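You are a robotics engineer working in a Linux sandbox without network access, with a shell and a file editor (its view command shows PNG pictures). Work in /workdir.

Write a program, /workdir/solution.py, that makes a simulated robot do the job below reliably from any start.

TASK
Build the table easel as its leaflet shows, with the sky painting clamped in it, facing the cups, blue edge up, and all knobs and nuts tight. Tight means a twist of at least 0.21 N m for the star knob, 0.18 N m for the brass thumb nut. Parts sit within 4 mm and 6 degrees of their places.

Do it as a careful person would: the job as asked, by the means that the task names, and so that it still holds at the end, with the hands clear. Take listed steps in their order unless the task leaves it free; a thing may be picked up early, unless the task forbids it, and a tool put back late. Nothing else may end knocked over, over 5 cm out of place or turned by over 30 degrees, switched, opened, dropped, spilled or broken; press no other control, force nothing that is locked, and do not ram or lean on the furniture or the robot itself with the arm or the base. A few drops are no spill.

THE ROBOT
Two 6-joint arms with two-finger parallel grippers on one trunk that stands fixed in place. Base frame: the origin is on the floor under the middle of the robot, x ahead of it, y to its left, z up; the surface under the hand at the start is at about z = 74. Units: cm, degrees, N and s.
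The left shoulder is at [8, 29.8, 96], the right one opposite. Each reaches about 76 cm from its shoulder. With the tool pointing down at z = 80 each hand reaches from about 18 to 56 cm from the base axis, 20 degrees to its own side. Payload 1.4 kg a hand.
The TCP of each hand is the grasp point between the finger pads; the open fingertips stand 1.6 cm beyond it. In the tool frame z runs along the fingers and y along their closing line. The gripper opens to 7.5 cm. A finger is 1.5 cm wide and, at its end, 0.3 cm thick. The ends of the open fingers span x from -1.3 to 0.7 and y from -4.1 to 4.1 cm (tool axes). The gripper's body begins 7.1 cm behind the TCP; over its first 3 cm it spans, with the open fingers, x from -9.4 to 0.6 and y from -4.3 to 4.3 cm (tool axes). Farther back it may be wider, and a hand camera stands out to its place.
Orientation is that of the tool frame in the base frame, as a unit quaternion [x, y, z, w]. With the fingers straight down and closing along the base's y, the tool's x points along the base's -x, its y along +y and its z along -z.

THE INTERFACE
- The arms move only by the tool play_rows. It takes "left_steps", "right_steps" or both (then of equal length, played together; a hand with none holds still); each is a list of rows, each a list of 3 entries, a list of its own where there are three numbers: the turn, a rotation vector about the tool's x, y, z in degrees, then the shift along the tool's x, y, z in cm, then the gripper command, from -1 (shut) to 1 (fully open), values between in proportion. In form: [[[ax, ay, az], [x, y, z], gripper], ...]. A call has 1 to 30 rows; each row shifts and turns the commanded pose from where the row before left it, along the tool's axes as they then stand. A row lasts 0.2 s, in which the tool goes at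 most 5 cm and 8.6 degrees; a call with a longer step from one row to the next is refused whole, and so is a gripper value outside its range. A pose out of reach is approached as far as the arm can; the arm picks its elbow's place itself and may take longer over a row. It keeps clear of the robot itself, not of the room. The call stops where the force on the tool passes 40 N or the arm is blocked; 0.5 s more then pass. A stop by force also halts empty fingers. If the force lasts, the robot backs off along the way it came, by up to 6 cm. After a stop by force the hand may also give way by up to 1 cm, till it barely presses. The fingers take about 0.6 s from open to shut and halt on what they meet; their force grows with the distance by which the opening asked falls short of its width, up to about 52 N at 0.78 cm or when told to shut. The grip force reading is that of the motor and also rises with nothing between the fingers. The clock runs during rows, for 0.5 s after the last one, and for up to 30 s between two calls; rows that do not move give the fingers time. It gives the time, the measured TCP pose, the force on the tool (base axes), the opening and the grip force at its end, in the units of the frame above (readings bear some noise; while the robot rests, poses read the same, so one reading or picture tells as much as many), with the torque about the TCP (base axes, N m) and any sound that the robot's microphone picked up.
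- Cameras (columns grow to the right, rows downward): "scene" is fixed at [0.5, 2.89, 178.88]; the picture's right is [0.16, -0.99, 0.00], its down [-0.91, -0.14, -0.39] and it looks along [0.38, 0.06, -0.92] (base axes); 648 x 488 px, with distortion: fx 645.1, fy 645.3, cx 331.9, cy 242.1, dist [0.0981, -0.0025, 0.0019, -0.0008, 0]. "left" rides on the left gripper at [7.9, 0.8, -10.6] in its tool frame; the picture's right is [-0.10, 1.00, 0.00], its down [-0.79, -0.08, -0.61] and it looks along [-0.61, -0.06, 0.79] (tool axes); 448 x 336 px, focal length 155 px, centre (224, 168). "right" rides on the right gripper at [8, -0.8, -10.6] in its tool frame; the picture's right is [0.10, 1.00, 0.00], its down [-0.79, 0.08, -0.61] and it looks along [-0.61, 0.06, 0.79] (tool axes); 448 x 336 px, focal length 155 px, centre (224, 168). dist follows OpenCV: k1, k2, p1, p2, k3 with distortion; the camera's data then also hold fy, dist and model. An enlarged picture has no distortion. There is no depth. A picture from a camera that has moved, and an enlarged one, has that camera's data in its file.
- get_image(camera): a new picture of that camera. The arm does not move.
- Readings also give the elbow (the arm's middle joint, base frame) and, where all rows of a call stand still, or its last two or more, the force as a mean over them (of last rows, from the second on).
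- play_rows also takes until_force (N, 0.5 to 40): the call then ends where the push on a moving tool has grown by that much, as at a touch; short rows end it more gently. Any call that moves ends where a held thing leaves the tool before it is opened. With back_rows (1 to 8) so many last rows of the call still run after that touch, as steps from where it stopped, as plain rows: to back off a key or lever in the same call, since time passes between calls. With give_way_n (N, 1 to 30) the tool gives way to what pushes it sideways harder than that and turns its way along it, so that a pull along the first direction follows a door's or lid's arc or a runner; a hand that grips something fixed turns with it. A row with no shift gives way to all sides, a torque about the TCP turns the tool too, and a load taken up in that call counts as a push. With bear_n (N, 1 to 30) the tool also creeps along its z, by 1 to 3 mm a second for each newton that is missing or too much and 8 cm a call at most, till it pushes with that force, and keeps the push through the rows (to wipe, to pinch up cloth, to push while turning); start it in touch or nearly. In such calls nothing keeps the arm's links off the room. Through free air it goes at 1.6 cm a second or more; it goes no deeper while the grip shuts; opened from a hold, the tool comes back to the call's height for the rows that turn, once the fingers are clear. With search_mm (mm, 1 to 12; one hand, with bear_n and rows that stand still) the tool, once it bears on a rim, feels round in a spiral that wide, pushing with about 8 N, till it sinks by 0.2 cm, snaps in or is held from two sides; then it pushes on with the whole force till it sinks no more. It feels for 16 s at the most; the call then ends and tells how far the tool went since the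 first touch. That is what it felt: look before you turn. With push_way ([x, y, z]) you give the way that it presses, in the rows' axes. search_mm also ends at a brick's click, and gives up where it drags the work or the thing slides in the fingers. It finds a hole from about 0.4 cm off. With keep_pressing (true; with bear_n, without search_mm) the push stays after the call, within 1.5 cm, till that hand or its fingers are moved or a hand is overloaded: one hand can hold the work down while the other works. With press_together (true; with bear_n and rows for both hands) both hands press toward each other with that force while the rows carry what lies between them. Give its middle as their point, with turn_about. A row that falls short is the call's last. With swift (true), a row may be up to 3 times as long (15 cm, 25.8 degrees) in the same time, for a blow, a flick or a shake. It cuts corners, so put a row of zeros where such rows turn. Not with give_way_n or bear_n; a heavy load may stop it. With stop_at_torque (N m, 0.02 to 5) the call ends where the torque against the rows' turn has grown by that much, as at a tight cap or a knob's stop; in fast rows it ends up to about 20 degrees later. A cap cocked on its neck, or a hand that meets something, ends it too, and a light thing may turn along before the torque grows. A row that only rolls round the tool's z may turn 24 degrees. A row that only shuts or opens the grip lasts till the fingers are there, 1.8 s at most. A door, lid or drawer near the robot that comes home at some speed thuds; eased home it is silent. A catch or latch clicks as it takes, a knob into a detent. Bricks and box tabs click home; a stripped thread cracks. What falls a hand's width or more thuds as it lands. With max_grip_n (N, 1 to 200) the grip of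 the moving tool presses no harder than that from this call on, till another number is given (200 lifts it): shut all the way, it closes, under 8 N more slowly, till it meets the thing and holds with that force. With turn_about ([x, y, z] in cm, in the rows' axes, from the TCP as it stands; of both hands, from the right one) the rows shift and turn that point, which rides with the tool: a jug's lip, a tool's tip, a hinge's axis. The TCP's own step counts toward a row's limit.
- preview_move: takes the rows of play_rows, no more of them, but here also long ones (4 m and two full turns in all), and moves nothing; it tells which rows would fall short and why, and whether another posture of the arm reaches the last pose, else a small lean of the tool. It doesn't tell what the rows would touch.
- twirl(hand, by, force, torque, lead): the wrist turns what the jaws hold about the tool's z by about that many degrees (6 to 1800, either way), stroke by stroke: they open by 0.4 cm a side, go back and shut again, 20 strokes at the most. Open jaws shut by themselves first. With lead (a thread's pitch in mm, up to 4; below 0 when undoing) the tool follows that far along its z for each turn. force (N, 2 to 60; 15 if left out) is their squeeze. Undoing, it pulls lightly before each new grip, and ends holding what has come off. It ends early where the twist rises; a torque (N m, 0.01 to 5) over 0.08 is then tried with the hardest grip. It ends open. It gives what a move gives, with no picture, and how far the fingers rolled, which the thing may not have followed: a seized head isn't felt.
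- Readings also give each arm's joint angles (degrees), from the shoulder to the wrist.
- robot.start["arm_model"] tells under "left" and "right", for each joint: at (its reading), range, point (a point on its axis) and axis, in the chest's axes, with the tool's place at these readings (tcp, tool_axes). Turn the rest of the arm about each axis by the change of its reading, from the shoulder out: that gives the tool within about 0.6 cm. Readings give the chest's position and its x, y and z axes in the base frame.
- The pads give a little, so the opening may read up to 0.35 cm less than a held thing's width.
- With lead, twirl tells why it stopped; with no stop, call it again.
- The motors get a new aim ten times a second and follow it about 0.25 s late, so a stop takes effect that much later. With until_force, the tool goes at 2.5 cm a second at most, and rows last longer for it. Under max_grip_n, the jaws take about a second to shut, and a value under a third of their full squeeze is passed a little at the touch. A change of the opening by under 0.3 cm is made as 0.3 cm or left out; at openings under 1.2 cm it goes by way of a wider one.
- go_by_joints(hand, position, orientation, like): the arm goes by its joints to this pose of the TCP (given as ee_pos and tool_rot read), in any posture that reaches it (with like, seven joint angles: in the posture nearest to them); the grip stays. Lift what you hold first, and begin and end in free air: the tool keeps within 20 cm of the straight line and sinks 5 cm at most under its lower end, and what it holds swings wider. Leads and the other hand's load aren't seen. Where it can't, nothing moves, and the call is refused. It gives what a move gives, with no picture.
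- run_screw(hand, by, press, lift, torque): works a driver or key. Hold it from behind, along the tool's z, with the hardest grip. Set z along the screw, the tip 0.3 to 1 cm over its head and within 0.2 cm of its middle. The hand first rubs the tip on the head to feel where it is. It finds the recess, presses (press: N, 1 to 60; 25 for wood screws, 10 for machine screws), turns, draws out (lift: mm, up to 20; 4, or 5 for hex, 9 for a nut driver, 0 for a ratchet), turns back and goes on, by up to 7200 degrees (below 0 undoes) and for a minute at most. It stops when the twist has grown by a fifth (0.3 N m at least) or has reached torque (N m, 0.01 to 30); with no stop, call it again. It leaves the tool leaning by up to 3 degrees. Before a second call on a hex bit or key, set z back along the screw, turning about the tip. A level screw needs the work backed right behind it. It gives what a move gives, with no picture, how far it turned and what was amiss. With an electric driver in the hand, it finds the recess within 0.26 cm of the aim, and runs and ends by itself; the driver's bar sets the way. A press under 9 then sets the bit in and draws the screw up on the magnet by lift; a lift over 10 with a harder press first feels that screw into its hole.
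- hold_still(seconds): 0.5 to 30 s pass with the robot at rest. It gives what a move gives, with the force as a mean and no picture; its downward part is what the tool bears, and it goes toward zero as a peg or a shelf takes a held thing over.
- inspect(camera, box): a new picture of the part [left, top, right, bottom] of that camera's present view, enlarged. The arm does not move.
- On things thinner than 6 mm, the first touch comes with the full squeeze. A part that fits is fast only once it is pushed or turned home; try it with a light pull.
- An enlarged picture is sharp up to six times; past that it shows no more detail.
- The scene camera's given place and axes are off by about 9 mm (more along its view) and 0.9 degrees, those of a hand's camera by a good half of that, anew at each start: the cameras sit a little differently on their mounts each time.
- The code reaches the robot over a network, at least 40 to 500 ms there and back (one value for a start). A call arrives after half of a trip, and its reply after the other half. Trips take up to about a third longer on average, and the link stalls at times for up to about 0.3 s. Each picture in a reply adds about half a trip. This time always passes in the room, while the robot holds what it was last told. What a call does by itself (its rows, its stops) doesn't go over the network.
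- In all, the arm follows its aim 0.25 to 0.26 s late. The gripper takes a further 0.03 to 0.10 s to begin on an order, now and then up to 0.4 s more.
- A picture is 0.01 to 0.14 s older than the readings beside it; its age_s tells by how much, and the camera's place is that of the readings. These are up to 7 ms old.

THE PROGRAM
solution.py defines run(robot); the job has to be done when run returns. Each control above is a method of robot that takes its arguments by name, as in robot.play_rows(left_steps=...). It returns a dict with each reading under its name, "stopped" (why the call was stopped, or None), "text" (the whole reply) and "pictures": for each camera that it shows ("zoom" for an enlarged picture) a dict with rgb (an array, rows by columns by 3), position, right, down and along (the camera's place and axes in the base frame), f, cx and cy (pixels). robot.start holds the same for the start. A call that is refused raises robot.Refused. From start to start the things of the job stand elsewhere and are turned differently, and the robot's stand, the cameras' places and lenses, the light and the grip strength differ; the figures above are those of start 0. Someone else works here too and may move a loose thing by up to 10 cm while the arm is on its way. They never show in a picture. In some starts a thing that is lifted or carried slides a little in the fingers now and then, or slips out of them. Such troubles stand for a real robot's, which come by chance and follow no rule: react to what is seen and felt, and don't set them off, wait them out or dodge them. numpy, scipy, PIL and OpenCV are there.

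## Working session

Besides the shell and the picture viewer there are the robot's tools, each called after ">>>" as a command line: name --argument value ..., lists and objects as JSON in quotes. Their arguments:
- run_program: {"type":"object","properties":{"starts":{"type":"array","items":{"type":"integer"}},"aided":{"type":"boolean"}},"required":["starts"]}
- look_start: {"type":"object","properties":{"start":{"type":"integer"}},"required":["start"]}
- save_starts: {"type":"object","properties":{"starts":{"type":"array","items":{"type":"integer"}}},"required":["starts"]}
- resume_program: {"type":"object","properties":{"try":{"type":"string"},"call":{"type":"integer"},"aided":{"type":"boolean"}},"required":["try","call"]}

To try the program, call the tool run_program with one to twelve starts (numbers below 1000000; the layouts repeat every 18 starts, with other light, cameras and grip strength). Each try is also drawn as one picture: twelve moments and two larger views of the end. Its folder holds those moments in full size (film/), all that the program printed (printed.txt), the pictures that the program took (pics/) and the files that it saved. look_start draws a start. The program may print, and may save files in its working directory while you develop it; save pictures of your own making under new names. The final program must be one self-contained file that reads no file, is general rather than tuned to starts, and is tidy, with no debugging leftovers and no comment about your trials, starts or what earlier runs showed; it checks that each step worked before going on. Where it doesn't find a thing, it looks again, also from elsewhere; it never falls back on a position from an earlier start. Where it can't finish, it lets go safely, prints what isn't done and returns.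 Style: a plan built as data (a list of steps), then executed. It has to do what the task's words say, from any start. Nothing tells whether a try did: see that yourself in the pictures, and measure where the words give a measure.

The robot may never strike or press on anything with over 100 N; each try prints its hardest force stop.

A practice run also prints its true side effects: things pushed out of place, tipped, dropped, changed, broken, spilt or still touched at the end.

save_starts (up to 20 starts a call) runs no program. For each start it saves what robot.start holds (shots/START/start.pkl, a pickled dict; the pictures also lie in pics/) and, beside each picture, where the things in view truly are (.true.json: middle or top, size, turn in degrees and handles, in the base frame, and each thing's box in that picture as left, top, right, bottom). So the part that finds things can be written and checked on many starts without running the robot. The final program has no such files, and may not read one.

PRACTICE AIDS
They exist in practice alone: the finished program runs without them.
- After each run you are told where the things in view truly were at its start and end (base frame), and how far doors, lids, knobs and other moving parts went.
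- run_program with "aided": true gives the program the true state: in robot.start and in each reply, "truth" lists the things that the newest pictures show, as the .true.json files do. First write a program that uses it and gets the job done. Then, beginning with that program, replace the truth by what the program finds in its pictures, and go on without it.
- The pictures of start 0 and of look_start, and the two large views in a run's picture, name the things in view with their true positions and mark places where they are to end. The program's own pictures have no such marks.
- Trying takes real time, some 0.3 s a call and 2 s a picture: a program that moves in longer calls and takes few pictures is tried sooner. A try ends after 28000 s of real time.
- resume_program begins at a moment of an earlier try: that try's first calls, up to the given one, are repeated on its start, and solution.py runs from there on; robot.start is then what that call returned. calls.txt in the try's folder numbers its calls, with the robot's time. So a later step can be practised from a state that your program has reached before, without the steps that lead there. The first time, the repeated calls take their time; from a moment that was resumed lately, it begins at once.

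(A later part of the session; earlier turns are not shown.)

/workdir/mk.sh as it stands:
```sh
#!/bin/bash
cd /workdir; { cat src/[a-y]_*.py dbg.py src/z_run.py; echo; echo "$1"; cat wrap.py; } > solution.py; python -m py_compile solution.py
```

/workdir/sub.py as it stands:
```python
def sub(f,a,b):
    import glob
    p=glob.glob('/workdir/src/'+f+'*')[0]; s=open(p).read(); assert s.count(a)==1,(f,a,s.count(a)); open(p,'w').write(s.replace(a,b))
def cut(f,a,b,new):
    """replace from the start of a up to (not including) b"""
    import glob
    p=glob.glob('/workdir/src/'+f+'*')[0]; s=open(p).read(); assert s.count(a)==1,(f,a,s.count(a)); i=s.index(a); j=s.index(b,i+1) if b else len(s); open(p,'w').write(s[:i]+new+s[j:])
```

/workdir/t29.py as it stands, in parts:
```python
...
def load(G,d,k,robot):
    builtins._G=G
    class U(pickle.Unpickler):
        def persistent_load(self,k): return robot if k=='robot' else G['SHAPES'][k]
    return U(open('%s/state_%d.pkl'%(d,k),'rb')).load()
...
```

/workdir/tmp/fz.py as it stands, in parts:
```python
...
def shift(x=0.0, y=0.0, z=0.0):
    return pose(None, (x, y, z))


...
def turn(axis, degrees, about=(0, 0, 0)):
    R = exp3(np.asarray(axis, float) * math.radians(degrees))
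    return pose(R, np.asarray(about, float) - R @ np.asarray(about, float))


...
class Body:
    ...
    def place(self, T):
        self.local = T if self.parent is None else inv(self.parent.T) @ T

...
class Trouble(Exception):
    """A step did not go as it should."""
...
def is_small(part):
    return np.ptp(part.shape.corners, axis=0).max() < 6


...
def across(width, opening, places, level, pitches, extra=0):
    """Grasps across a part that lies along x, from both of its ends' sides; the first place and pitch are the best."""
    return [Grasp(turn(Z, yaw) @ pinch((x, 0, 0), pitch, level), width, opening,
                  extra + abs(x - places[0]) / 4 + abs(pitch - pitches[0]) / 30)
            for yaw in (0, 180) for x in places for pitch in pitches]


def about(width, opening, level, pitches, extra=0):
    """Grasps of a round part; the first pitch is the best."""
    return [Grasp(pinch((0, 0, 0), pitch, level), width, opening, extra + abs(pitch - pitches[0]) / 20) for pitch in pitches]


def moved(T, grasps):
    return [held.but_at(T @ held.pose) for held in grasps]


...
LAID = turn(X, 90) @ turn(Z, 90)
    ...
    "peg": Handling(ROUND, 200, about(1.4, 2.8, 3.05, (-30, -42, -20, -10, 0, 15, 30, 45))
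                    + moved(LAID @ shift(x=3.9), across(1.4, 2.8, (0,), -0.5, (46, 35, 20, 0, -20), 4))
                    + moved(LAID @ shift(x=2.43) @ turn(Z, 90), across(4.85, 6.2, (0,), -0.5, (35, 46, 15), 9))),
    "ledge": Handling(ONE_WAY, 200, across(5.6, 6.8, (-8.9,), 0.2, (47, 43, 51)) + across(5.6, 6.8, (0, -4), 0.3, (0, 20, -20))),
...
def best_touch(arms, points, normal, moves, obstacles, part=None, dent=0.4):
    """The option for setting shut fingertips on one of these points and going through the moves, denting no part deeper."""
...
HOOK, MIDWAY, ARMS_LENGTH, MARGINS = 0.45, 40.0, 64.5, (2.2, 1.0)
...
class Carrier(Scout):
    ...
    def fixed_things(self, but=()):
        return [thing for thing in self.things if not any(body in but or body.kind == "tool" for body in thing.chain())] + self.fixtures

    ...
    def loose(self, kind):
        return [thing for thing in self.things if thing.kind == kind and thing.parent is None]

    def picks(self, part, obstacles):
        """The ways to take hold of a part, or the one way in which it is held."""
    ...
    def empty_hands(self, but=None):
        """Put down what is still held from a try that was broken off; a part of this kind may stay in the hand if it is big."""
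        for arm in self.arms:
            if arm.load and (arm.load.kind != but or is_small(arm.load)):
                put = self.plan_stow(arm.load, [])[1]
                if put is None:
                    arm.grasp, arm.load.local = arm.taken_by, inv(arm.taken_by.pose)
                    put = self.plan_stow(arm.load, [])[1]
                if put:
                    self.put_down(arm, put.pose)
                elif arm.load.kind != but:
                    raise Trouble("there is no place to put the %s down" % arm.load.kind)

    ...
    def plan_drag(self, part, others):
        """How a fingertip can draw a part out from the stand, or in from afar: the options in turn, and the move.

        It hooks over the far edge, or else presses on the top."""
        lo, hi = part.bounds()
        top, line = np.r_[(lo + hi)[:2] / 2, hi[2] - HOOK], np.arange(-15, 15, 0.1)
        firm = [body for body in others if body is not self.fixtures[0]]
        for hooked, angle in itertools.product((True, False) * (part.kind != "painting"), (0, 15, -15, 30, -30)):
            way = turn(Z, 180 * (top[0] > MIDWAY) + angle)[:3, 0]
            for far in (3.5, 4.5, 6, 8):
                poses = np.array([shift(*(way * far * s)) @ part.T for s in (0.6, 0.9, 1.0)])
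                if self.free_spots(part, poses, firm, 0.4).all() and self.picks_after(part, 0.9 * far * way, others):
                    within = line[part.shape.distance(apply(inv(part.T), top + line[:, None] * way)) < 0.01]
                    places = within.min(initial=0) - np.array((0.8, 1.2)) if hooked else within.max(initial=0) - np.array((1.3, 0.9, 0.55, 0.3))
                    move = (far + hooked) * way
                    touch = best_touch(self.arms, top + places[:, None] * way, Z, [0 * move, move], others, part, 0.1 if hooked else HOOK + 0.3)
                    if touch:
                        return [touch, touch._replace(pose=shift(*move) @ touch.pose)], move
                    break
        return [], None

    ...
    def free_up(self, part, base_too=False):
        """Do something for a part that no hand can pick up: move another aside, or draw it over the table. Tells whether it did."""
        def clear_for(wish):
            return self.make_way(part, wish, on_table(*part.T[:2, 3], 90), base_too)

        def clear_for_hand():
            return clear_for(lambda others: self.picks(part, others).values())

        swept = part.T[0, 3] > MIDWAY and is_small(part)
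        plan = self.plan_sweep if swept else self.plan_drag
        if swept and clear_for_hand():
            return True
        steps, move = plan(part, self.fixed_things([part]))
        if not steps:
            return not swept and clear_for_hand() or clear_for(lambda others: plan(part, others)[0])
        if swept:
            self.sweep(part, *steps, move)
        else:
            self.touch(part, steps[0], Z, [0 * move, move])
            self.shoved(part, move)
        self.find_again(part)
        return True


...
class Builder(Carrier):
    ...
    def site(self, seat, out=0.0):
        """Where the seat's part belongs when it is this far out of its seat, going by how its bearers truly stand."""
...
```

```bash
cd /workdir && grep -v study runs/048_start223/log.txt | awk '$2=="#46" || ($2>="#47" && $2<="#58" && length($2)==3)' | cut -c1-150; echo; grep -v study runs/048_start223/log.txt | sed -n '/#223 touch/,/#257 again/p' | cut -c1-150 | head -30; grep -n "def glide" -A22 src/h_shop.py; grep -n "def play" -A28 src/h_shop.py; grep -n "def settle" -A22 src/h_shop.py
```

```text
 115 #46 again beam 0.82 [14.95 22.84 74.  ] [ 0.   0.  87.8] [17.42 21.05 74.  ] [ 0.   0.  89.1]
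 115 #46 touch beam left [17.85 22.93 78.34] [  76.4 -132.4  -48.2] [[0.0, 0.0, 0.0], [3.5, 0.0, 0.0]]
 123 #47   play l 1  [32.66 29.99 95.11] F [-1.4, 0.3, -1.1] M [-0.01, -0.03, 0.0] gap 0.0 
 128 #48   play l 22  [19.23 22.59 82.78] F [-1.5, 0.6, 0.2] M [0.01, 0.02, -0.04] gap 0.0 
 132 #50   play l 14  [18.43 23.28 80.47] F [0.2, -0.9, 0.7] M [0.03, 0.03, 0.0] gap 0.0 
 132 #51 align [ 0.09  0.09 -0.05] [ 0.  -0.1  0.2]
 134 #52   play l 6  [18.02 23.45 80.14] F [0.9, -1.0, 5.8] M [0.05, -0.05, 0.0] gap 0.0 
 137 #53   play l 14  [21.94 23.36 79.48] F [-1.7, -1.0, 0.5] M [-0.02, -0.01, 0.05] gap 0.0 
 139 #54   play l 6  [22.99 23.   82.3 ] F [0.2, 0.1, -1.7] M [-0.02, -0.01, -0.01] gap 0.0 
 144 #57   play l 18  [  7.93  58.58 107.2 ] F [0.3, -1.9, -3.7] M [0.05, 0.02, 0.07] gap 0.0 

 479 #223 touch beam left [17.62 22.48 78.6 ] [  -0.  -173.3  -15.8] [[0.0, 0.0, 0.0], [3.5, 0.0, 0.0]]
 487 #224   play l 1  [  8.32  58.85 106.91] F [0.0, 0.3, 0.3] M [-0.04, -0.03, 0.0] gap 0.0 
 492 #225   play l 19  [18.3  22.96 82.71] F [-0.7, -0.2, 0.6] M [-0.06, 0.02, -0.08] gap 0.0 
 496 #228   play l 14  [18.08 23.45 79.89] F [-0.2, -1.1, -0.3] M [0.0, 0.04, 0.02] gap 0.0 
 499 #229   play l 10  [17.91 23.34 80.01] F [1.4, -2.1, -2.2] M [0.02, 0.04, 0.01] gap 0.0 
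 501 #230   play l 10  [17.91 23.24 79.82] F [1.3, -0.6, -0.2] M [-0.04, -0.03, 0.0] gap 0.0 
 501 #232 align [-0.11 -0.01  0.06] [0.1 0.  0.1]
 504 #233   play l 5  [17.71 23.28 79.59] F [5.0, -2.0, 20.1] M [-0.12, -0.22, 0.05] gap 0.0 
 507 #234   play l 14  [21.22 22.92 79.17] F [-2.0, -0.1, 0.3] M [0.01, 0.0, 0.04] gap 0.0 
 509 #235   play l 6  [21.56 22.53 82.53] F [-0.4, 0.4, -2.2] M [0.01, -0.01, -0.01] gap 0.0 
 514 #238   play l 19  [  7.42  58.58 107.2 ] F [1.5, -0.4, 0.5] M [0.02, 0.02, 0.02] gap 0.0 
 523 #245   play l 28  [32.94 30.23 95.01] F [1.6, 1.0, -0.4] M [0.04, 0.0, 0.03] gap 0.0 
 529 #247   play l 25  [31.66  3.86 94.76] F [-2.4, 2.4, -1.4] M [0.02, 0.01, -0.03] gap 0.0 
 533 #249   play l 16  [38.22  3.02 95.84] F [-3.3, 2.3, -1.3] M [-0.01, 0.02, 0.01] gap 0.0 
 540 #251   play l 30  [  8.72  58.97 107.01] F [0.3, 2.6, 2.9] M [-0.05, 0.05, -0.03] gap 0.0 
 544 #252   play r 15  [ 31.24 -44.52  96.02] F [-1.2, 0.2, -0.6] M [-0.02, -0.01, -0.02] gap 7.5 
 548 #254   play r 13  [ 32.7  -29.83  94.52] F [3.1, 0.9, 0.9] M [0.01, 0.01, -0.05] gap 7.5 
 551 #256   play r 11  [ 42.01 -21.85  96.76] F [-2.7, -1.1, -1.3] M [0.04, 0.01, 0.06] gap 7.5 
 551 #257 again beam 0.79 [15.2  22.78 74.  ] [ 0.  0. 88.] [17.98 22.76 74.  ] [ 0.   0.  88.2]
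131:    def glide(self, arm, T, cm=1.0, degrees=4.0, **options):
132-        """Move the tool straight to T."""
133-        way = [arm.aim] + line_of(arm.aim, self.reading_for(arm, T), 50, 50)
134-        return self.play(arm, paced(way, cm, degrees), **options)
135-
136-    def shaken(self, arm, aims, sizes):
137-        """The aims with a tremor of the joints laid over them, which undoes their friction."""
138-        return [forward(arm.side, inverse(arm.side, aim) + (-1) ** k * size * TREMOR) for k, (aim, size) in enumerate(zip(aims, sizes))]
139-
140-    def settle(self, arm, T, cm=1.0, close=0.07, lag=2.0):
141-        """Move the tool straight to T through free air, and make up for what it falls short, unless that is over the lag."""
142-        start = arm.aim
143-        for k, trust in enumerate((1.0, 0.7, 0.6, 0.5, 0.5, 0.5)):
144-            goal = self.reading_for(arm, T)
145-            aims = paced([arm.aim, goal], cm, 4.0) + self.shaken(arm, [goal] * 9, np.linspace(1, 0, 9))
146-            if self.play(arm, aims) or gap_between(arm.aim, arm.reading)[0] > lag:
147-                self.play(arm, paced([arm.aim, start], cm, 4.0))
148-                raise Trouble("the %s hand was stopped" % arm.side)
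149-            arm.aim = blend(arm.aim, arm.reading, trust)
150-            far, angle = gap_between(arm.tool.T, T)
151-            if far < close and angle < 6 * close or k >= 2 and far < 0.5:
152-                return
153-        raise Trouble("the %s hand falls short" % arm.side)
98:    def play(self, arm, aims, **options):
99-        """Play rows through these commanded poses; tells why they stopped, if they did."""
100-        longest = np.array([4.9, 8.4]) * (3 if options.get("swift") else 1)
101-        aims = [blend(A, B, (k + 1) / n) for A, B in zip([arm.aim] + aims, aims)
102-                for n in [1 + int(max(gap_between(A, B) / longest))] for k in range(n)]
103-        for k in range(0, len(aims), 30):
104-            some = aims[k:k + 30]
105-            rows = [row(A, B, arm.grip) for A, B in zip([arm.aim] + some, some)]
106-            reply = self.read(self.robot.play_rows(**{arm.side + "_steps": rows}, **options))
107-            short = reply["stopped"] or "out of reach" in reply["text"]
108-            arm.aim = arm.reading if short else some[-1]
109-            note("play", arm.side, len(rows), options, reply)
110-            if arm.load and arm.grip == -1 and arm.gap < arm.grasp.width - 0.8:
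111-                part, arm.load = arm.load, None
112-                raise Lost(self.fallen(part))
113-            if short:
114-                return reply["stopped"]
115-        return None
116-
117-    def fallen(self, part):
118-        """A part has left the fingers or its seat: till it is found, it is taken to be back in its place or on the table below."""
119-        part.attach(None)
120-        back = np.linalg.norm((part.local - self.taken_from[part])[:2, 3]) < 2.5
121-        part.local = self.taken_from[part] if back else shift(z=TABLE - part.bounds()[0][2]) @ part.local
122-        self.doubt.reset(part, LYING)
123-        return part
124-
125-    def reading_for(self, arm, T):
126-        q = arm.joints_for(T)
140:    def settle(self, arm, T, cm=1.0, close=0.07, lag=2.0):
141-        """Move the tool straight to T through free air, and make up for what it falls short, unless that is over the lag."""
142-        start = arm.aim
143-        for k, trust in enumerate((1.0, 0.7, 0.6, 0.5, 0.5, 0.5)):
144-            goal = self.reading_for(arm, T)
145-            aims = paced([arm.aim, goal], cm, 4.0) + self.shaken(arm, [goal] * 9, np.linspace(1, 0, 9))
146-            if self.play(arm, aims) or gap_between(arm.aim, arm.reading)[0] > lag:
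147-                self.play(arm, paced([arm.aim, start], cm, 4.0))
148-                raise Trouble("the %s hand was stopped" % arm.side)
149-            arm.aim = blend(arm.aim, arm.reading, trust)
150-            far, angle = gap_between(arm.tool.T, T)
151-            if far < close and angle < 6 * close or k >= 2 and far < 0.5:
152-                return
153-        raise Trouble("the %s hand falls short" % arm.side)
154-
155-    def way_to(self, arm, T):
156-        goal = inverse(arm.side, self.reading_for(arm, T))
157-        return next(filter(None, (find_way(arm, goal, self.obstacles(arm), self.rng, margin) for margin in (1.8, 1.1))), None)
158-
159-    def travel(self, arm, T, way=None):
160-        """Bring the tool to T round all that is in the way."""
161-        way = way or self.way_to(arm, T)
162-        if way is None:
```

```bash
cd /workdir && grep -v study runs/048_start223/log.txt | grep -E "STEP|TROUBLE|shift|touch|relay|choose|sweep" | tail -22 | cut -c1-170; grep -v "study\|  play\|turned\|align\|seen" tmp/fake7_m1/log.txt | sed -n '/STEP 9/,/STEP 15/p' | cut -c1-150 | head -60; tail -n +95 tmp/mv1.txt | grep -v "not where it was"
```

```text
   0 #28 STEP 1 mount foot beam cpu 0 real 52
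   0 #28 choose beam 14.2 left 9
  93 #34 TROUBLE mount the beam is not where it was 
 115 #46 touch beam left [17.85 22.93 78.34] [  76.4 -132.4  -48.2] [[0.0, 0.0, 0.0], [3.5, 0.0, 0.0]]
 202 #88 touch beam left [17.4  22.72 78.33] [  86.3 -112.5  -19.7] [[0.0, 0.0, 0.0], [3.5, 0.0, 0.0]]
 304 #137 touch beam left [17.65 23.22 78.45] [  94.9 -123.6  -36.6] [[0.0, 0.0, 0.0], [3.5, 0.0, 0.0]]
 391 #180 touch beam left [17.7  23.21 78.45] [  94.9 -123.6  -36.6] [[0.0, 0.0, 0.0], [3.5, 0.0, 0.0]]
 479 #223 touch beam left [17.62 22.48 78.6 ] [  -0.  -173.3  -15.8] [[0.0, 0.0, 0.0], [3.5, 0.0, 0.0]]
 560 #261 touch beam left [17.74 22.51 78.6 ] [  -0.  -173.3  -15.8] [[0.0, 0.0, 0.0], [3.5, 0.0, 0.0]]
 648 #300 touch beam left [17.78 22.5  78.6 ] [  -0.  -173.3  -15.8] [[0.0, 0.0, 0.0], [3.5, 0.0, 0.0]]
 727 #336 touch beam left [18.08 22.48 78.6 ] [  -0.  -173.3  -15.8] [[0.0, 0.0, 0.0], [3.5, 0.0, 0.0]]
 803 #372 TROUBLE mount no hand can bring the beam to its seat 
 860 #398 touch beam left [18.23 22.49 78.6 ] [  -0.  -173.3  -15.8] [[0.0, 0.0, 0.0], [3.5, 0.0, 0.0]]
 930 #432 touch beam left [18.5  22.48 78.6 ] [  -0.  -173.3  -15.8] [[0.0, 0.0, 0.0], [3.5, 0.0, 0.0]]
1005 #467 touch beam left [17.87 22.73 78.59] [  -0. -168.   -0.] [[0.0, 0.0, 0.0], [3.5, 0.0, 0.0]]
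1082 #502 touch beam left [18.88 22.91 78.7 ] [  23.5 -178.5   -0. ] [[0.0, 0.0, 0.0], [3.5, 0.0, 0.0]]
1155 #536 TROUBLE mount no hand can bring the beam to its seat 
1155 #536 TROUBLE mount no hand can bring the beam to its seat 
1155 #536 TROUBLE mount no hand can bring the beam to its seat 
1218 #561 TROUBLE mount no hand can bring the beam to its seat 
1218 #561 TROUBLE mount no hand can bring the beam to its seat 
1218 #561 TROUBLE mount no hand can bring the beam to its seat 
 431 #168 STEP 9 lay_ready  cpu 27
 431 #168 relay peg inf 6.6
 431 #168 shift peg left 5 [27. -6. 74.] [  0.   0. -60.]
 437 #170 moved peg [47.96  7.15 74.  ] [0. 0. 0.] [52.27  6.85 74.7 ] [-48.8 -94.3  94.3]
 437 #170 TROUBLE lay_ready the peg is not where it was 
 446 #172 relay peg inf inf
 446 #172 shift painting right 6 [ 48. -15.  74.] [  -0.   -0. -165.]
 464 #178 lifted [-0.  0. -0.] [0. 0. 0.]
 478 #183 relay peg 17.2 inf
 478 #183 relay ledge inf 5.7
 478 #183 shift ledge left 6 [42. 51. 74.] [  0.   0. -30.]
 499 #190 lifted [0. 0. 0.] [0. 0. 0.]
 511 #195 relay painting inf 1.2
 511 #195 shift painting right 6 [27. -9. 74.] [ -0.  -0. -90.]
 533 #202 lifted [-0.  0. -0.] [0. 0. 0.]
 548 #207 STEP 10 mount right upright cpu 47
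 548 #207 choose upright 2.1 left 1
 570 #214 lifted [ 0. -0. -0.] [0. 0. 0.]
 577 #215 watch 1.37 [53.7   4.67 91.09] [-82.5 107.5  38.5] [  9.02 -27.01  12.24]
 594 #219 entry [-0.15 -0.1 ] 2.8 2.8000161462592956 [0.  0.  2.8] [-0. -0.  0.]
 600 #220 down 1.8 [0.  0.  1.8] [ 0. -0.  0.]
 603 #222 seated right upright [0. 0. 0.] [0. 0. 0.] 1.0 1.0 []
 603 #222 STEP 11 mount left upright cpu 48
 603 #222 choose upright 2.8 left 1
 634 #231 lifted [ 0. -0. -0.] [0. 0. 0.]
 643 #233 watch 1.51 [49.31  6.23 93.86] [-82.5 107.5  38.5] [ 11.06 -33.12  15.  ]
 660 #237 entry [-0.13 -0.12] 2.8 2.800118679114945 [-0.   0.   2.8] [0. 0. 0.]
 666 #238 down 1.8 [0.  0.  1.8] [ 0.  0. -0.]
 669 #240 seated left upright [0. 0. 0.] [0. 0. 0.] 1.0 1.0 []
 669 #240 STEP 12 mount right peg cpu 49
 669 #240 choose peg 3.2 left 0
 699 #249 lifted [-0.  0.  0.] [0. 0. 0.]
 711 #251 watch 0.77 [44.42  8.8  92.15] [ -96.7 -126.   -21.4] [ 1.47 -6.8  24.01]
 727 #255 entry [0. 0.] 1.8 1.8001127389611533 [0.  0.  1.8] [ 0. -0. -0.]
 733 #256 down 0.5 [ 0.  -0.   0.5] [ 0. -0. -0.]
 739 #257 down -0.2 [-0.   0.  -0.2] [ 0.  0. -0.]
 742 #259 seated right peg [-0.   0.  -0.2] [ 0. -0. 90.] 1.0 1.0 []
 742 #259 STEP 13 mount left peg cpu 51
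 742 #259 choose peg 17.2 left 11
 770 #268 lifted [0. 0. 0.] [0. 0. 0.]
 770 #268 TROUBLE mount there is no free way for the left arm 
 791 #274 choose peg 14.0 left 11
 805 #281 lifted [0. 0. 0.] [0. 0. 0.]
 805 #281 TROUBLE mount there is no free way for the left arm 
 849 #293 choose peg 13.0 left 11
 862 #299 lifted [0. 0. 0.] [0. 0. 0.]
 862 #299 TROUBLE mount there is no free way for the left arm 
 872 #304 choose peg 13.0 left 11
 885 #310 lifted [0. 0. 0.] [0. 0. 0.]
 885 #310 TROUBLE mount there is no free way for the left arm 
 895 #315 choose peg 13.0 left 11
 908 #321 lifted [0. 0. 0.] [0. 0. 0.]
 908 #321 TROUBLE mount there is no free way for the left arm 
 952 #333 choose peg 13.0 left 11
 965 #339 lifted [0. 0. 0.] [0. 0. 0.]
 965 #339 TROUBLE mount there is no free way for the left arm 
 975 #344 choose peg 13.0 left 11
 988 #350 lifted [0. 0. 0.] [0. 0. 0.]
 988 #350 TROUBLE mount there is no free way for the left arm 
 998 #355 choose peg 13.0 left 11
 485 #181 moved upright [27.36 33.66 74.9 ] [-69.3  69.3 -69.3] [23.55 37.06 74.9 ] [-69.3  69.3 -69.3]
 693 #236 moved ledge [38.14 49.06 74.  ] [ 0.   0.  10.7] [33.07 45.88 74.  ] [ 0.   0.  10.7]
 899 #305 moved rail [27.64 -8.05 74.  ] [ 0.   0.  85.4] [24.   -7.82 74.  ] [ 0.   0.  85.4]
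```

```bash
cd /workdir && OMP_NUM_THREADS=1 SRC=/workdir/runs/047_start219/solution.py UPTO=6 K='TROUBLE|sweep|shift|choose' timeout 300 python fake.py 3; grep -E "sweep|shift|choose" tmp/fake3_m1/log.txt | head -12; cat src/f_plan.py
```

```text
The easel is built.
== 3 41s sim 704 pics 128 calls 253
  10 #2 choose beam 1.0 left 0
  51 #17 choose knob 1.7 left 2
 206 #81 sweep knob right 15 [ 71.59 -11.99  74.3 ] [ 0.  0. 50.] [-4.1  3.5  0. ]
 269 #100 shift painting right 8 [ 54. -21.  74.] [  0.   0. 180.]
 300 #111 sweep knob left 14 [65.93  2.35 74.3 ] [  0.   0. -30.] [-2.7 -4.7  0. ]
 359 #129 shift painting right 6 [ 30. -18.  74.] [  -0.   -0. -150.]
 399 #142 choose knob 4.7 right 3
 564 #208 shift painting right 6 [27.  6. 74.] [  -0.   -0. -120.]
 599 #220 sweep nut right 15 [66.89  3.69 74.3 ] [ 0.  0. 10.] [ 1.3 -7.3  0. ]
 652 #236 sweep nut right 15 [ 72.05 -10.65  74.3 ] [ 0.  0. 45.] [-8.1  8.1  0. ]
  10 #2 choose beam 1.0 left 0
  51 #17 choose knob 1.7 left 2
 206 #81 sweep knob right 15 [ 71.59 -11.99  74.3 ] [ 0.  0. 50.] [-4.1  3.5  0. ]
 274 #101 shift painting right 8 [ 54. -21.  74.] [  0.   0. 180.]
 308 #112 sweep knob left 14 [65.93  2.35 74.3 ] [  0.   0. -30.] [-3.7 -6.4  0. ]
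 376 #132 choose knob 5.9 right 3
 546 #199 sweep nut right 15 [66.67  3.66 74.3 ] [ 0.  0. 10.] [ 1.3 -7.3  0. ]
 612 #217 sweep nut right 15 [68.54 -1.6  74.3 ] [ 0.  0. -5.] [ -1.  -11.4   0. ]
 675 #235 sweep nut right 15 [ 69.05 -10.79  74.3 ] [  0.   0. -25.] [-2.3 -4.9  0. ]
 736 #253 shift base left 0 [38. 14. 74.] [  0.   0. -50.]
 750 #256 shift base left 0 [38. 14. 74.] [  0.   0. -50.]
 779 #267 shift painting right 6 [ 27. -24.  74.] [  -0.   -0. -120.]


# ---------------------------------------------------------------- finding a way for an arm

JOINT_PACE = np.array([1.0, 1.0, 0.8, 0.5, 0.45, 0.3])


def between(a, b, step=3.0):
    n = max(1, math.ceil(np.abs((b - a) * JOINT_PACE).max() / step))
    return [a + (b - a) * (k + 1) / n for k in range(n)]


def line_of(A, B, cm=1.5, degrees=5.0):
    """Poses on the straight way from A to B, without A."""
    far, angle = gap_between(A, B)
    n = max(1, math.ceil(far / cm), math.ceil(angle / degrees))
    return [blend(A, B, (k + 1) / n) for k in range(n)]


def find_way(arm, goal, obstacles, rng, margin):
    """Postures that lead from the present one to the goal and keep the margin, or as much of it as the ends do."""
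    start, gap = arm.q, max(arm.gap, 3.75 * (1 + arm.grip) if arm.load is None else 0)
    load = np.zeros((0, 3)) if arm.load is None else apply(arm.load.local, arm.load.shape.cloud(1.0))
    ends = [(q, arm.room([q], gap, obstacles, load) - 0.25) for q in (start, goal)]

    def free(a, b):
        qs = np.array(between(a, b, 1.0))
        grown = [room + (margin - 0.4) / 10 * np.maximum(0, np.abs((qs - end) * JOINT_PACE).max(1) - 2) for end, room in ends]
        needs = np.minimum(margin, np.min(grown, 0)).round(1)
        tested = (needs < 1.1) | (np.arange(len(qs))[::-1] % 3 == 0)
        for need in np.unique(needs[tested])[::-1]:
            some = qs[tested & (needs == need)]
            if any(arm.room(some[k::3], gap, obstacles, load) < need for k in range(min(3, len(some)))):
                return False
        return True

    def shortened(way):
        short = [way[0]]
        while len(way) > 1:
            k = next((k for k in range(len(way) - 1, 1, -1) if free(way[0], way[k])), 1)
            way = way[k:]
            short.append(way[0])
        return short

    def eased(q, again=True):
        """Free ways on from q that raise the hand or draw it back; from a tight place, after a move to the side."""
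        T = forward(arm.side, q)
        plain = [shift(z=h) @ T for h in (4, 9, 16)] + [shift(z=h) @ T @ shift(z=-6) for h in (0, 6)]
        aside = [shift(*(far * turn(Z, yaw)[:3, 0])) @ T for far in (12, 8, 4) for yaw in range(0, 360, 45)]
        slant = [shift(*rng.uniform((-6, -6, 0), (6, 6, 12))) @ T for _ in range(25)]
        for poses in (plain, aside + slant)[:1 + again]:
            found = [p for p in inverse(arm.side, np.array(poses)) if slack(p) > 2 and free(q, p)][:5]
            if found:
                break
        return [[p] for p in found] + [[p] + way for p in found if poses is not plain for way in eased(p, False)]

    if free(start, goal):
        return [start, goal]
    trees = [[[q]] + [[q] + way for way in eased(q)] for q in (start, goal)]
    pairs = sorted(itertools.product(*trees), key=lambda pair: pair[0][-1][1] + pair[0][-1][2] + pair[1][-1][1] + pair[1][-1][2])
    for a, b in pairs[:6]:
        if free(a[-1], b[-1]):
            return shortened(a + b[::-1])
    for trial in range(300):
        wide = min(1.0, 0.3 + trial / 100)
        q = start + (goal - start) * rng.random() + rng.normal(size=6) * wide * (35, 30, 30, 35, 35, 40) - (0, 12, 12, 0, 0, 0)
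        q = np.clip(q, LIMITS[:, 0] + 4, LIMITS[:, 1] - 4)
        if slack(q) < 3 or arm.room([q], gap, obstacles, load) < margin:
            continue
        joined = []
        for tree in trees:
            near = sorted(tree, key=lambda way: np.linalg.norm((way[-1] - q) * JOINT_PACE))[:2]
            way = next((way + [q] for way in near if free(way[-1], q)), None)
            if way:
                tree.append(way)
                joined.append(way)
        if len(joined) == 2:
            return shortened(joined[0] + joined[1][-2::-1])
    return None
```

```bash
cd /workdir; sed -n 300,425p src/l_build.py; ps aux | grep fake.py | head -3; tail -5 tmp/fake16_m1/log.txt | cut -c1-150;  grep -v "study\|  play\|turned\|align\|seen" tmp/fake16_m1/log.txt | tail -12 | cut -c1-150
```

```text
                if enter():
                    break
                back_out(0.6)
                if not self.other(arm).watching:
                    self.watch(arm, self.site(seat, seat.depth)[:3, 3])
            else:
                self.misses[part, (arm, arm.taken_by)] += 1
                raise Trouble("the %s does not go in" % part.kind)
        except Trouble:
            if arm.load:
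                back_out(1.5)
            raise
        trial, out, stalls = TRIALS[0], self.out_of(seat, part), 0
        seen, last = out, SINKS.get(seat.kind, seat.rest)
        while out > last + 0.2 and stalls < {"peg": 8, "ledge": 5}.get(seat.kind, 3):
            stop = out - 1.3 if out > last + 1.6 else last - 0.2
            self.feed(arm, goal, out, stop, *((24, np.multiply(0.7, wiggle)) if wiggle else (8,)))
            note("down", round(stop, 2), fmt(inv(goal(0)) @ part.T))
            stalled = self.out_of(seat, part) > max(stop, last) + 0.45
            out, stalls = stop, stalls + (stalled or stop < last)
            if stalled and seat.kind == "ledge":
                # Pushed at one end, it binds on the uprights like a drawer; that end has to lag behind.
                tilt = -0.11 * arm.grasp.pose[0, 3]
                self.feed(arm, goal, stop, self.out_of(seat, part) + 0.7, 8)
            if stalled or stop < last or stop < seen - 5 or seat.kind == "peg":
                out = seen = look(0.5)
                if stop < last and out < last + {"peg": 0.2, "clamp": 0.95, "upright": 0.5}.get(seat.kind, 0.35):
                    break

    def mount(self, name):
        """Fetch a part and leave it in the named seat."""
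        seat = SEATS[name]
        if name not in self.seated:
            put = self.fetch(seat)
            arm, part = put.arm, put.arm.load
            spin = min(HANDLING[seat.kind].turns, key=lambda T: gap_between(self.site(seat) @ T, put.pose)[1])
            try:
                self.insert(arm, seat, spin)
            except Lost as lost:
                if lost.body is not part or np.linalg.norm((part.T - self.site(seat))[:2, 3]) > 1:
                    raise
                # It has slipped right over its seat, so it may have dropped home.
                arm.load = part
                part.place(self.site(seat, seat.rest))
            if seat.kind == "upright":
                self.release(arm, self.base, self.site(seat) @ spin, play(1, 0.03))
            else:
                tilts = (4, 4, 0) if seat.kind == "cup" else (1.2, 0.5, 0.5)
                out = self.out_of(seat, part)
                out = seat.rest if out > 1.5 and seat.kind in ("ledge", "clamp") else out
                self.release(arm, self.base, self.site(seat, out) @ spin, play(tilts, (0.08, 0.08, 0.2)))
            self.jolt(0.5)
            self.seated[name] = part
            self.withdraw(arm)
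            self.verify(arm, name)
            if seat.kind == "upright" and not self.bottomed(arm, part):
                self.poke(part, [(0, 0, POST_TIP)], Z, 0.15)
        self.snug(seat, self.seated[name])

    def verify(self, arm, name):
        """See that a part is in its seat, at need from a second side too; if it is not, it counts as loose again."""
        part = self.seated[name]
        for again in (False, True):
            if again:
                part.place(self.site(SEATS[name], SEATS[name].rest))
                self.doubt.widen(part, play(2, 0.2))
                self.watch(arm, part.T[:3, 3])
            views = self.look(arm, close_up(part), self.base, afar=reach_of(part, 3))
            self.seek(views, part, along(SEATS[name], 0.5), True)
            note("seated", name, fmt(inv(self.site(SEATS[name])) @ part.T), self.confirmed(views, part), self.confirmed(views, part, True), truths(self, part.kind))
            if self.confirmed(views, part, not is_small(part)) > PLAIN.get(part.kind, 0.45) - 0.07 * again:
                return
        del self.seated[name]
        raise Lost(self.fallen(part))

    def bottomed(self, arm, post):
        """Whether an upright's cross hole shows where it is when the foot stands on the socket's bottom."""
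        hole = Body("hole", CROSS_RINGS, np.eye(4), post)
        share = self.supports([self.shoot(arm, reach_of(hole, 2))], [hole])[hole]
        note("hole", share)
        return share[0] > 0.35

    def poke(self, part, points, side, far):
        """Push a part on the easel at one of these points from the given side of the base; returns the arm that did it."""
        normal = self.base.T[:3, :3] @ side
        touch = best_touch(self.arms, apply(part.T, points), normal, [-far * normal], self.fixed_things([part]), part)
        if touch is None:
            raise Trouble("no finger can get at the %s" % part.kind)
        self.touch(part, touch, normal, [-far * normal])
        return touch.arm

    def snug(self, seat, part):
        """See that a part which has been let go sits at the bottom of its seat, and coax it there if it doesn't."""
        points = np.array(PRESS.get(seat.kind, [(0, 0, part.shape.corners[:, 2].max())]))
        for trial in range(6):
            proud = (apply(inv(self.site(seat, seat.rest)) @ part.T, points) - points)[:, 2]
            if proud.max() < 0.27:
                return
            if seat.kind == "clamp" and trial % 3 != 2:
                arm = self.poke(self.seated["painting"], [(x, -0.9, z) for z in (9.5, 8) for x in (0, -4, 4)], -Y, 0.9 + 0.15 * trial)
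            else:
                arm = self.poke(part, points[proud > 0.8 * proud.max()], seat.way, proud.max() + 0.15)
            self.doubt.widen(part, np.c_[along(seat, 0.3), play((4, 4, 0)) * (seat.kind == "cup")])
            self.jolt()
            self.seek(self.look(arm, close_up(part), self.base), part, along(seat, 0.5), True)
            note("snug", round(self.out_of(seat, part), 2), truths(self, seat.kind))
        raise Trouble("the %s does not sit in its place" % part.kind)

    # -- screwing down

    def best_stroke(self, seat, part):
        """The arm, grasp and range of turn that serve best for turning a knob or nut on its stud."""
        best, obstacles, angles = (0, None), self.fixed_things([part]), np.arange(0, 360, 10)
        for arm, held in itertools.product(self.arms, HANDLING[part.kind].grasps):
            tools = np.array([[self.site(seat, out) @ turn(Z, angle) @ held.pose for out in (seat.rest + 2.2, 0.1)] for angle in angles])
            free = np.isfinite(strain(arm, tools))
            for k in np.flatnonzero(free):
                qs = np.array([arm.joints_for(T, 1) for T in tools[k]])
                free[k] = np.all(slack(qs) > (2, 7)) and arm.room(qs, held.opening, obstacles) > 0.1
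            for first in range(len(angles)):
                n = len(list(itertools.takewhile(bool, np.roll(free, -first))))
                span = min(10 * (n - 1), 170)
                worth = span / (1 + 0.15 * held.cost) + n / 10
                if span >= 30 and worth > best[0]:
                    middle = angles[first] + 5 * (n - 1)
                    best = (worth, (arm, held, middle + span / 2, middle - span / 2))
agent    20692  0.0  0.0   4320  2652 ?        S    23:00   0:00 grep fake.py
 547 #197   play l 15  [45.1  48.   76.85] F [-0.8, 0.2, 0.9] M [0.01, 0.01, 0.0] gap 5.6 
 547 #197 align [ 0.  0. -0.] [ 0.  0. -0.]
 549 #198   play l 8  [45.1 48.  75.7] F [-0.8, 0.2, 0.9] M [0.01, 0.01, 0.0] gap 5.6 
 550 #199   play l 1  [45.1 48.  75.7] F [-0.8, 0.2, 0.9] M [0.01, 0.01, 0.0] gap 6.8 
 553 #200   play l 7  [45.1 48.  79.7] F [-0.8, 0.2, 0.9] M [0.01, 0.01, 0.0] gap 6.8 
 492 #177 place [36.  8. 74.] [  0.   0. -90.] 72.5 82.6 ['clamp']
 492 #177 place [34.  6. 74.] [  0.   0. -80.] 74.0 122.1 ['clamp']
 492 #177 place [32. 18. 74.] [  0.   0. -60.] 74.9 84.8 ['upright']
 492 #177 place [34. 16. 74.] [  0.   0. -80.] 75.7 104.7 []
 492 #177 shift base left 0 [36. 16. 74.] [  0.   0. -50.]
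 512 #184 lifted [0. 0. 0.] [0. 0. 0.]
 524 #189 STEP 8 gather  cpu 194
 524 #189 STEP 9 lay_ready  cpu 194
 524 #189 relay peg inf inf
 524 #189 relay ledge inf 3.2
 524 #189 shift ledge left 6 [45. 48. 74.] [0. 0. 0.]
 541 #195 lifted [0. 0. 0.] [0. 0. 0.]
```

```bash
cd /workdir && pkill -f "fake.py" ; pkill -f "for s in 6 2 3"; sleep 1; pkill -f fake.py; cat > ed17.py <<'E'
from sub import *
sub('k_','''            for far in (3.5, 4.5, 6, 8):''','''            for far in (3.5, 4.5, 6, 2.2):''')
sub('k_','''                    places = within.min(initial=0) - np.array((0.8, 1.2)) if hooked else within.max(initial=0) - np.array((1.3, 0.9, 0.55, 0.3))
                    move = (far + hooked) * way
                    touch = best_touch(self.arms, top + places[:, None] * way, Z, [0 * move, move], others, part, 0.1 if hooked else HOOK + 0.3)
                    if touch:
                        return [touch, touch._replace(pose=shift(*move) @ touch.pose)], move
                    break
''','''                    edge, move = top + way * (within.min(initial=0) if hooked else within.max(initial=0)), (far + hooked) * way
                    for behind in [(0.8, 1.2)] if hooked else [(2.2,), (1.4,), (0.9, 0.55)]:
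                        touch = best_touch(self.arms, edge - np.outer(behind, way), Z, [0 * move, move], others, part, 0.1 if hooked else 0.75)
                        if touch:
                            return [touch, touch._replace(pose=shift(*move) @ touch.pose)], move
                    break
''')
sub('k_','''        It hooks over the far edge, or else presses on the top."""''','''        It hooks over the far edge, or else rubs the part along by its top, which gains only a little at a time."""''')
sub('j_', '''                    + moved(LAID @ shift(x=3.9), across(1.4, 2.8, (0,), -0.5, (46, 35, 20, 0, -20), 4))
''','''                    + moved(LAID @ shift(x=3.9), across(1.4, 2.8, (0,), -0.5, (46, 35, 20), 4))
                    + moved(LAID @ shift(x=3.9) @ turn(Z, 180), about(1.4, 2.8, -0.5, (0, -20), 5.5))
''')
sub('l_','''            else:
                self.misses[part, (arm, arm.taken_by)] += 1
                raise Trouble("the %s does not go in" % part.kind)''','''            else:
                raise Trouble("the %s does not go in" % part.kind)''')
sub('l_','''                part.place(self.site(seat, seat.rest))
            if seat.kind == "upright":''','''                part.place(self.site(seat, seat.rest))
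            except Trouble:
                self.misses[part, (arm, arm.taken_by)] += 1
                raise
            if seat.kind == "upright":''')
sub('k_','''        """Put down what is still held from a try that was broken off; a part of this kind may stay in the hand if it is big."""
        for arm in self.arms:
            if arm.load and (arm.load.kind != but or is_small(arm.load)):''','''        """Put down what is still held from a try that was broken off; a big part of this kind gets more tries with the same hold."""
        for arm in self.arms:
            if arm.load and (arm.load.kind != but or is_small(arm.load) or self.misses[arm.load, (arm, arm.taken_by)] > 2):''')
E
python ed17.py; ./mk.sh; cp solution.py tmp/fz.py; ps aux | grep -c "fake.py"; sed -n 40,56p src/e_arm.py >/dev/null; grep -n "class Lost" -A6 src/*.py; grep -E "STEP" runs/047_start222/log.txt | cut -c1-80 | sed -n 7,16p; grep -v "study\|  play\|turned\|align\|seen" runs/047_start222/log.txt | sed -n '/STEP 13/,$p' | head -24 | cut -c1-150
```

```text
2
src/h_shop.py:9:class Lost(Trouble):
src/h_shop.py-10-    """A thing is not where it should be."""
src/h_shop.py-11-
src/h_shop.py-12-    def __init__(self, body):
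src/h_shop.py-13-        super().__init__("the %s is not where it was" % body.kind)
src/h_shop.py-14-        self.body = body
src/h_shop.py-15-
 735 #371 STEP 6 gather  cpu 77 real 850
 776 #393 STEP 7 face_easel  cpu 83 real 883
 846 #413 STEP 8 gather  cpu 148 real 1072
 846 #413 STEP 9 lay_ready  cpu 149 real 1073
1397 #658 STEP 10 mount right upright cpu 261 real 1736
1462 #696 STEP 11 mount left upright cpu 267 real 1817
1568 #757 STEP 12 mount right peg cpu 275 real 1938
1659 #807 STEP 13 mount left peg cpu 283 real 2058
1659 #807 STEP 13 mount left peg cpu 283 real 2058
1659 #807 shift clamp right 19 [ 57. -24.  74.] [  -0.   -0. -120.]
1679 #812 seek upright 0.5555555555555556 0.5555555555555556
1701 #822 seek upright 0.5833333333333334 0.5833333333333334
1701 #822 lifted [-0.1  -0.03 -0.02] [-0.2 -0.2  0.1]
1714 #829 sweep peg right 7 [59.56  8.73 74.3 ] [ 0.  0. 35.] [-3.1  4.4  0. ]
1740 #841 lifted [0.   0.01 0.04] [-0.   0.1 -0. ]
1763 #854 seek peg 0.5454545454545454 0.6666666666666666
1805 #868 seek rail 0.48 0.927710843373494
1805 #868 seek upright 0.6 0.6
1858 #902 again peg 0.78 [62.18 13.43 74.7 ] [ -26.7  112.4 -112.4] [59.44 17.64 74.7 ] [ -28.6  111.1 -111.1]
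1858 #902 sweep peg right 7 [59.24  8.56 74.3 ] [ 0.  0. 35.] [-3.1  4.4  0. ]
1885 #912 seek upright 0.6486486486486487 0.6486486486486487
1885 #912 lifted [0.15 0.   0.05] [-0.1  0.2  0.1]
1988 #966 again peg 0.67 [62.32 13.5  74.7 ] [ -23.3  114.7 -114.7] [59.29 17.43 74.7 ] [ -25.4  113.3 -113.3]
1988 #966 sweep peg right 7 [59.38  8.64 74.3 ] [ 0.  0. 35.] [-3.1  4.4  0. ]
2016 #976 lifted [0.07 0.02 0.  ] [-0.   0.1 -0.2]
2018 #977 TROUBLE mount the rail is not where it was 
2026 #986 again rail 1.0 [ 17.68 -22.37  74.  ] [ 0.   0.  81.4] [ 23.2  -17.17  74.17] [-0.8  1.4 85.7]
2026 #986 TROUBLE mount no hand can bring the peg to its seat 
2073 #1007 TROUBLE mount no hand can bring the peg to its seat 
2073 #1007 TROUBLE mount no hand can bring the peg to its seat 
2073 #1007 TROUBLE mount no hand can bring the peg to its seat 
2123 #1028 TROUBLE mount no hand can bring the peg to its seat 
```

```bash
cd /workdir && pkill -f fake.py; python - <<'E'
from sub import *
sub('k_','''            return not swept and clear_for_hand() or clear_for(lambda others: plan(part, others)[0])
''','''            tools = [bar for bar in self.loose("rail") if swept and not self.picks(bar, self.fixed_things())]
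            return not swept and clear_for_hand() or clear_for(lambda others: plan(part, others)[0]) or any(map(self.free_up, tools))
''')
E
./mk.sh; cp solution.py tmp/fz.py; export OMP_NUM_THREADS=1; (SRC=/workdir/tmp/fz.py STATE=047_start222:13 UPTO=13 K='TROUBLE|sweep|shift|choose|touch|Error' timeout 280 python fake.py 6 > tmp/a.txt 2>&1 &); grep -v "study\|  play\|turned\|align\|seen" runs/047_start222/log.txt | sed -n '/STEP 9/,/STEP 10/p' | head -50 | cut -c1-150; sleep 45; cat tmp/a.txt; ps aux | grep fake.py | head
```

```text
 846 #413 STEP 9 lay_ready  cpu 149 real 1073
 846 #413 relay peg inf 9.3
 846 #413 shift peg left 1 [30. -3. 74.] [ 0.  0. 45.]
 869 #424 TROUBLE lay_ready the peg is not where it was 
 880 #434 again peg 0.66 [61.62 12.9  74.7 ] [ -29.2  110.6 -110.6] [61.92 13.81 74.  ] [0. 0. 0.]
 889 #436 again peg 0.65 [64.34  8.8  74.7 ] [-88.2 -21.   21. ] [61.92 13.81 74.  ] [0. 0. 0.]
 895 #438 again peg 0.66 [61.62 12.89 74.7 ] [ -29.3  110.6 -110.6] [61.92 13.81 74.  ] [0. 0. 0.]
 900 #440 again peg 0.67 [61.62 12.89 74.7 ] [ -29.2  110.6 -110.6] [61.92 13.81 74.  ] [0. 0. 0.]
 906 #442 again peg 0.67 [61.62 12.89 74.7 ] [ -29.3  110.6 -110.6] [61.92 13.81 74.  ] [0. 0. 0.]
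 912 #444 again peg 0.68 [61.62 12.89 74.7 ] [ -29.3  110.6 -110.6] [61.92 13.81 74.  ] [0. 0. 0.]
 924 #447 again peg 0.68 [61.62 12.89 74.7 ] [ -29.3  110.6 -110.6] [61.92 13.81 74.  ] [0. 0. 0.]
 930 #449 again peg 0.68 [61.62 12.89 74.7 ] [ -29.3  110.6 -110.6] [61.92 13.81 74.  ] [0. 0. 0.]
 935 #451 again peg 0.69 [61.62 12.89 74.7 ] [ -29.3  110.6 -110.6] [61.92 13.81 74.  ] [0. 0. 0.]
 941 #453 again peg 0.68 [61.62 12.89 74.7 ] [ -29.3  110.6 -110.6] [61.92 13.81 74.  ] [0. 0. 0.]
 948 #455 again peg 0.68 [61.62 12.89 74.7 ] [ -29.3  110.6 -110.6] [61.92 13.81 74.  ] [0. 0. 0.]
 956 #462 again peg 0.76 [61.73 12.95 74.7 ] [ -29.8  110.3 -110.3] [61.92 13.81 74.  ] [0. 0. 0.]
 956 #462 relay peg inf inf
 956 #462 shift nut left 1 [45. 18. 74.] [  0.   0. -75.]
 993 #477 lifted [0.02 0.01 0.12] [-0.2 -1.4  0. ]
1008 #486 relay peg inf inf
1008 #486 sweep peg left 14 [58.67  8.61 74.3 ] [ 0.  0. 30.] [-2.7  4.7  0. ]
1028 #496 lifted [-0.    0.02  0.08] [0.1 0.3 0.2]
1058 #513 seek rail 0.5 0.9358974358974359
1122 #544 again peg 0.74 [61.71 13.16 74.7 ] [ -30.5  109.7 -109.7] [59.65 17.38 74.7 ] [ -28.7  111.  -111. ]
1128 #546 again peg 0.69 [61.84 13.22 74.7 ] [ -29.3  110.6 -110.6] [59.65 17.38 74.7 ] [ -28.7  111.  -111. ]
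1133 #548 again peg 0.78 [61.9  13.25 74.7 ] [ -28.5  111.1 -111.1] [59.65 17.38 74.7 ] [ -28.7  111.  -111. ]
1139 #550 again peg 0.78 [61.9  13.25 74.7 ] [ -28.5  111.1 -111.1] [59.65 17.38 74.7 ] [ -28.7  111.  -111. ]
1145 #552 again peg 0.73 [61.7  13.16 74.7 ] [ -30.5  109.7 -109.7] [59.65 17.38 74.7 ] [ -28.7  111.  -111. ]
1157 #555 again peg 0.73 [61.7  13.16 74.7 ] [ -30.5  109.8 -109.8] [59.65 17.38 74.7 ] [ -28.7  111.  -111. ]
1163 #557 again peg 0.73 [61.7  13.16 74.7 ] [ -30.5  109.8 -109.8] [59.65 17.38 74.7 ] [ -28.7  111.  -111. ]
1168 #559 again peg 0.74 [61.7  13.16 74.7 ] [ -30.5  109.8 -109.8] [59.65 17.38 74.7 ] [ -28.7  111.  -111. ]
1174 #561 again peg 0.74 [61.7  13.16 74.7 ] [ -30.5  109.8 -109.8] [59.65 17.38 74.7 ] [ -28.7  111.  -111. ]
1180 #563 again peg 0.8 [61.89 13.25 74.7 ] [ -28.7  111.  -111. ] [59.65 17.38 74.7 ] [ -28.7  111.  -111. ]
1180 #563 relay peg inf inf
1180 #563 sweep peg left 14 [58.54  8.66 74.3 ] [ 0.  0. 30.] [-2.7  4.7  0. ]
1214 #576 lifted [ 0.07 -0.01  0.08] [ 0.   0.5 -0.1]
1303 #621 again peg 0.67 [62.04 13.32 74.7 ] [ -29.4  110.5 -110.5] [59.49 17.41 74.7 ] [ -28.7  111.  -111. ]
1310 #623 again peg 0.68 [62.04 13.32 74.7 ] [ -29.5  110.5 -110.5] [59.49 17.41 74.7 ] [ -28.7  111.  -111. ]
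1322 #626 again peg 0.68 [62.04 13.32 74.7 ] [ -29.5  110.5 -110.5] [59.49 17.41 74.7 ] [ -28.7  111.  -111. ]
1327 #628 again peg 0.67 [62.03 13.32 74.7 ] [ -29.5  110.5 -110.5] [59.49 17.41 74.7 ] [ -28.7  111.  -111. ]
1333 #630 again peg 0.69 [62.03 13.32 74.7 ] [ -29.5  110.5 -110.5] [59.49 17.41 74.7 ] [ -28.7  111.  -111. ]
1338 #632 again peg 0.68 [62.04 13.32 74.7 ] [ -29.5  110.5 -110.5] [59.49 17.41 74.7 ] [ -28.7  111.  -111. ]
1345 #634 again peg 0.69 [62.04 13.32 74.7 ] [ -29.5  110.5 -110.5] [59.49 17.41 74.7 ] [ -28.7  111.  -111. ]
1354 #641 again peg 0.69 [62.05 13.31 74.7 ] [ -29.3  110.6 -110.6] [59.49 17.41 74.7 ] [ -28.7  111.  -111. ]
1354 #641 relay ledge inf 6.7
1354 #641 shift ledge left 12 [54. 39. 74.] [  0.   0. -60.]
1366 #644 seek ledge 0.3626373626373626 0.8837837837837837
1381 #651 lifted [ 0.02  0.06 -0.04] [ 0.4  0.  -0.1]
1397 #658 relay clamp inf inf
1397 #658 STEP 10 mount right upright cpu 261 real 1736
agent    20762  0.0  0.0   7696  3212 ?        S    23:02   0:00 timeout 280 python fake.py 6
agent    20771  0.0  0.0   4320  2596 ?        S    23:03   0:00 grep fake.py
```

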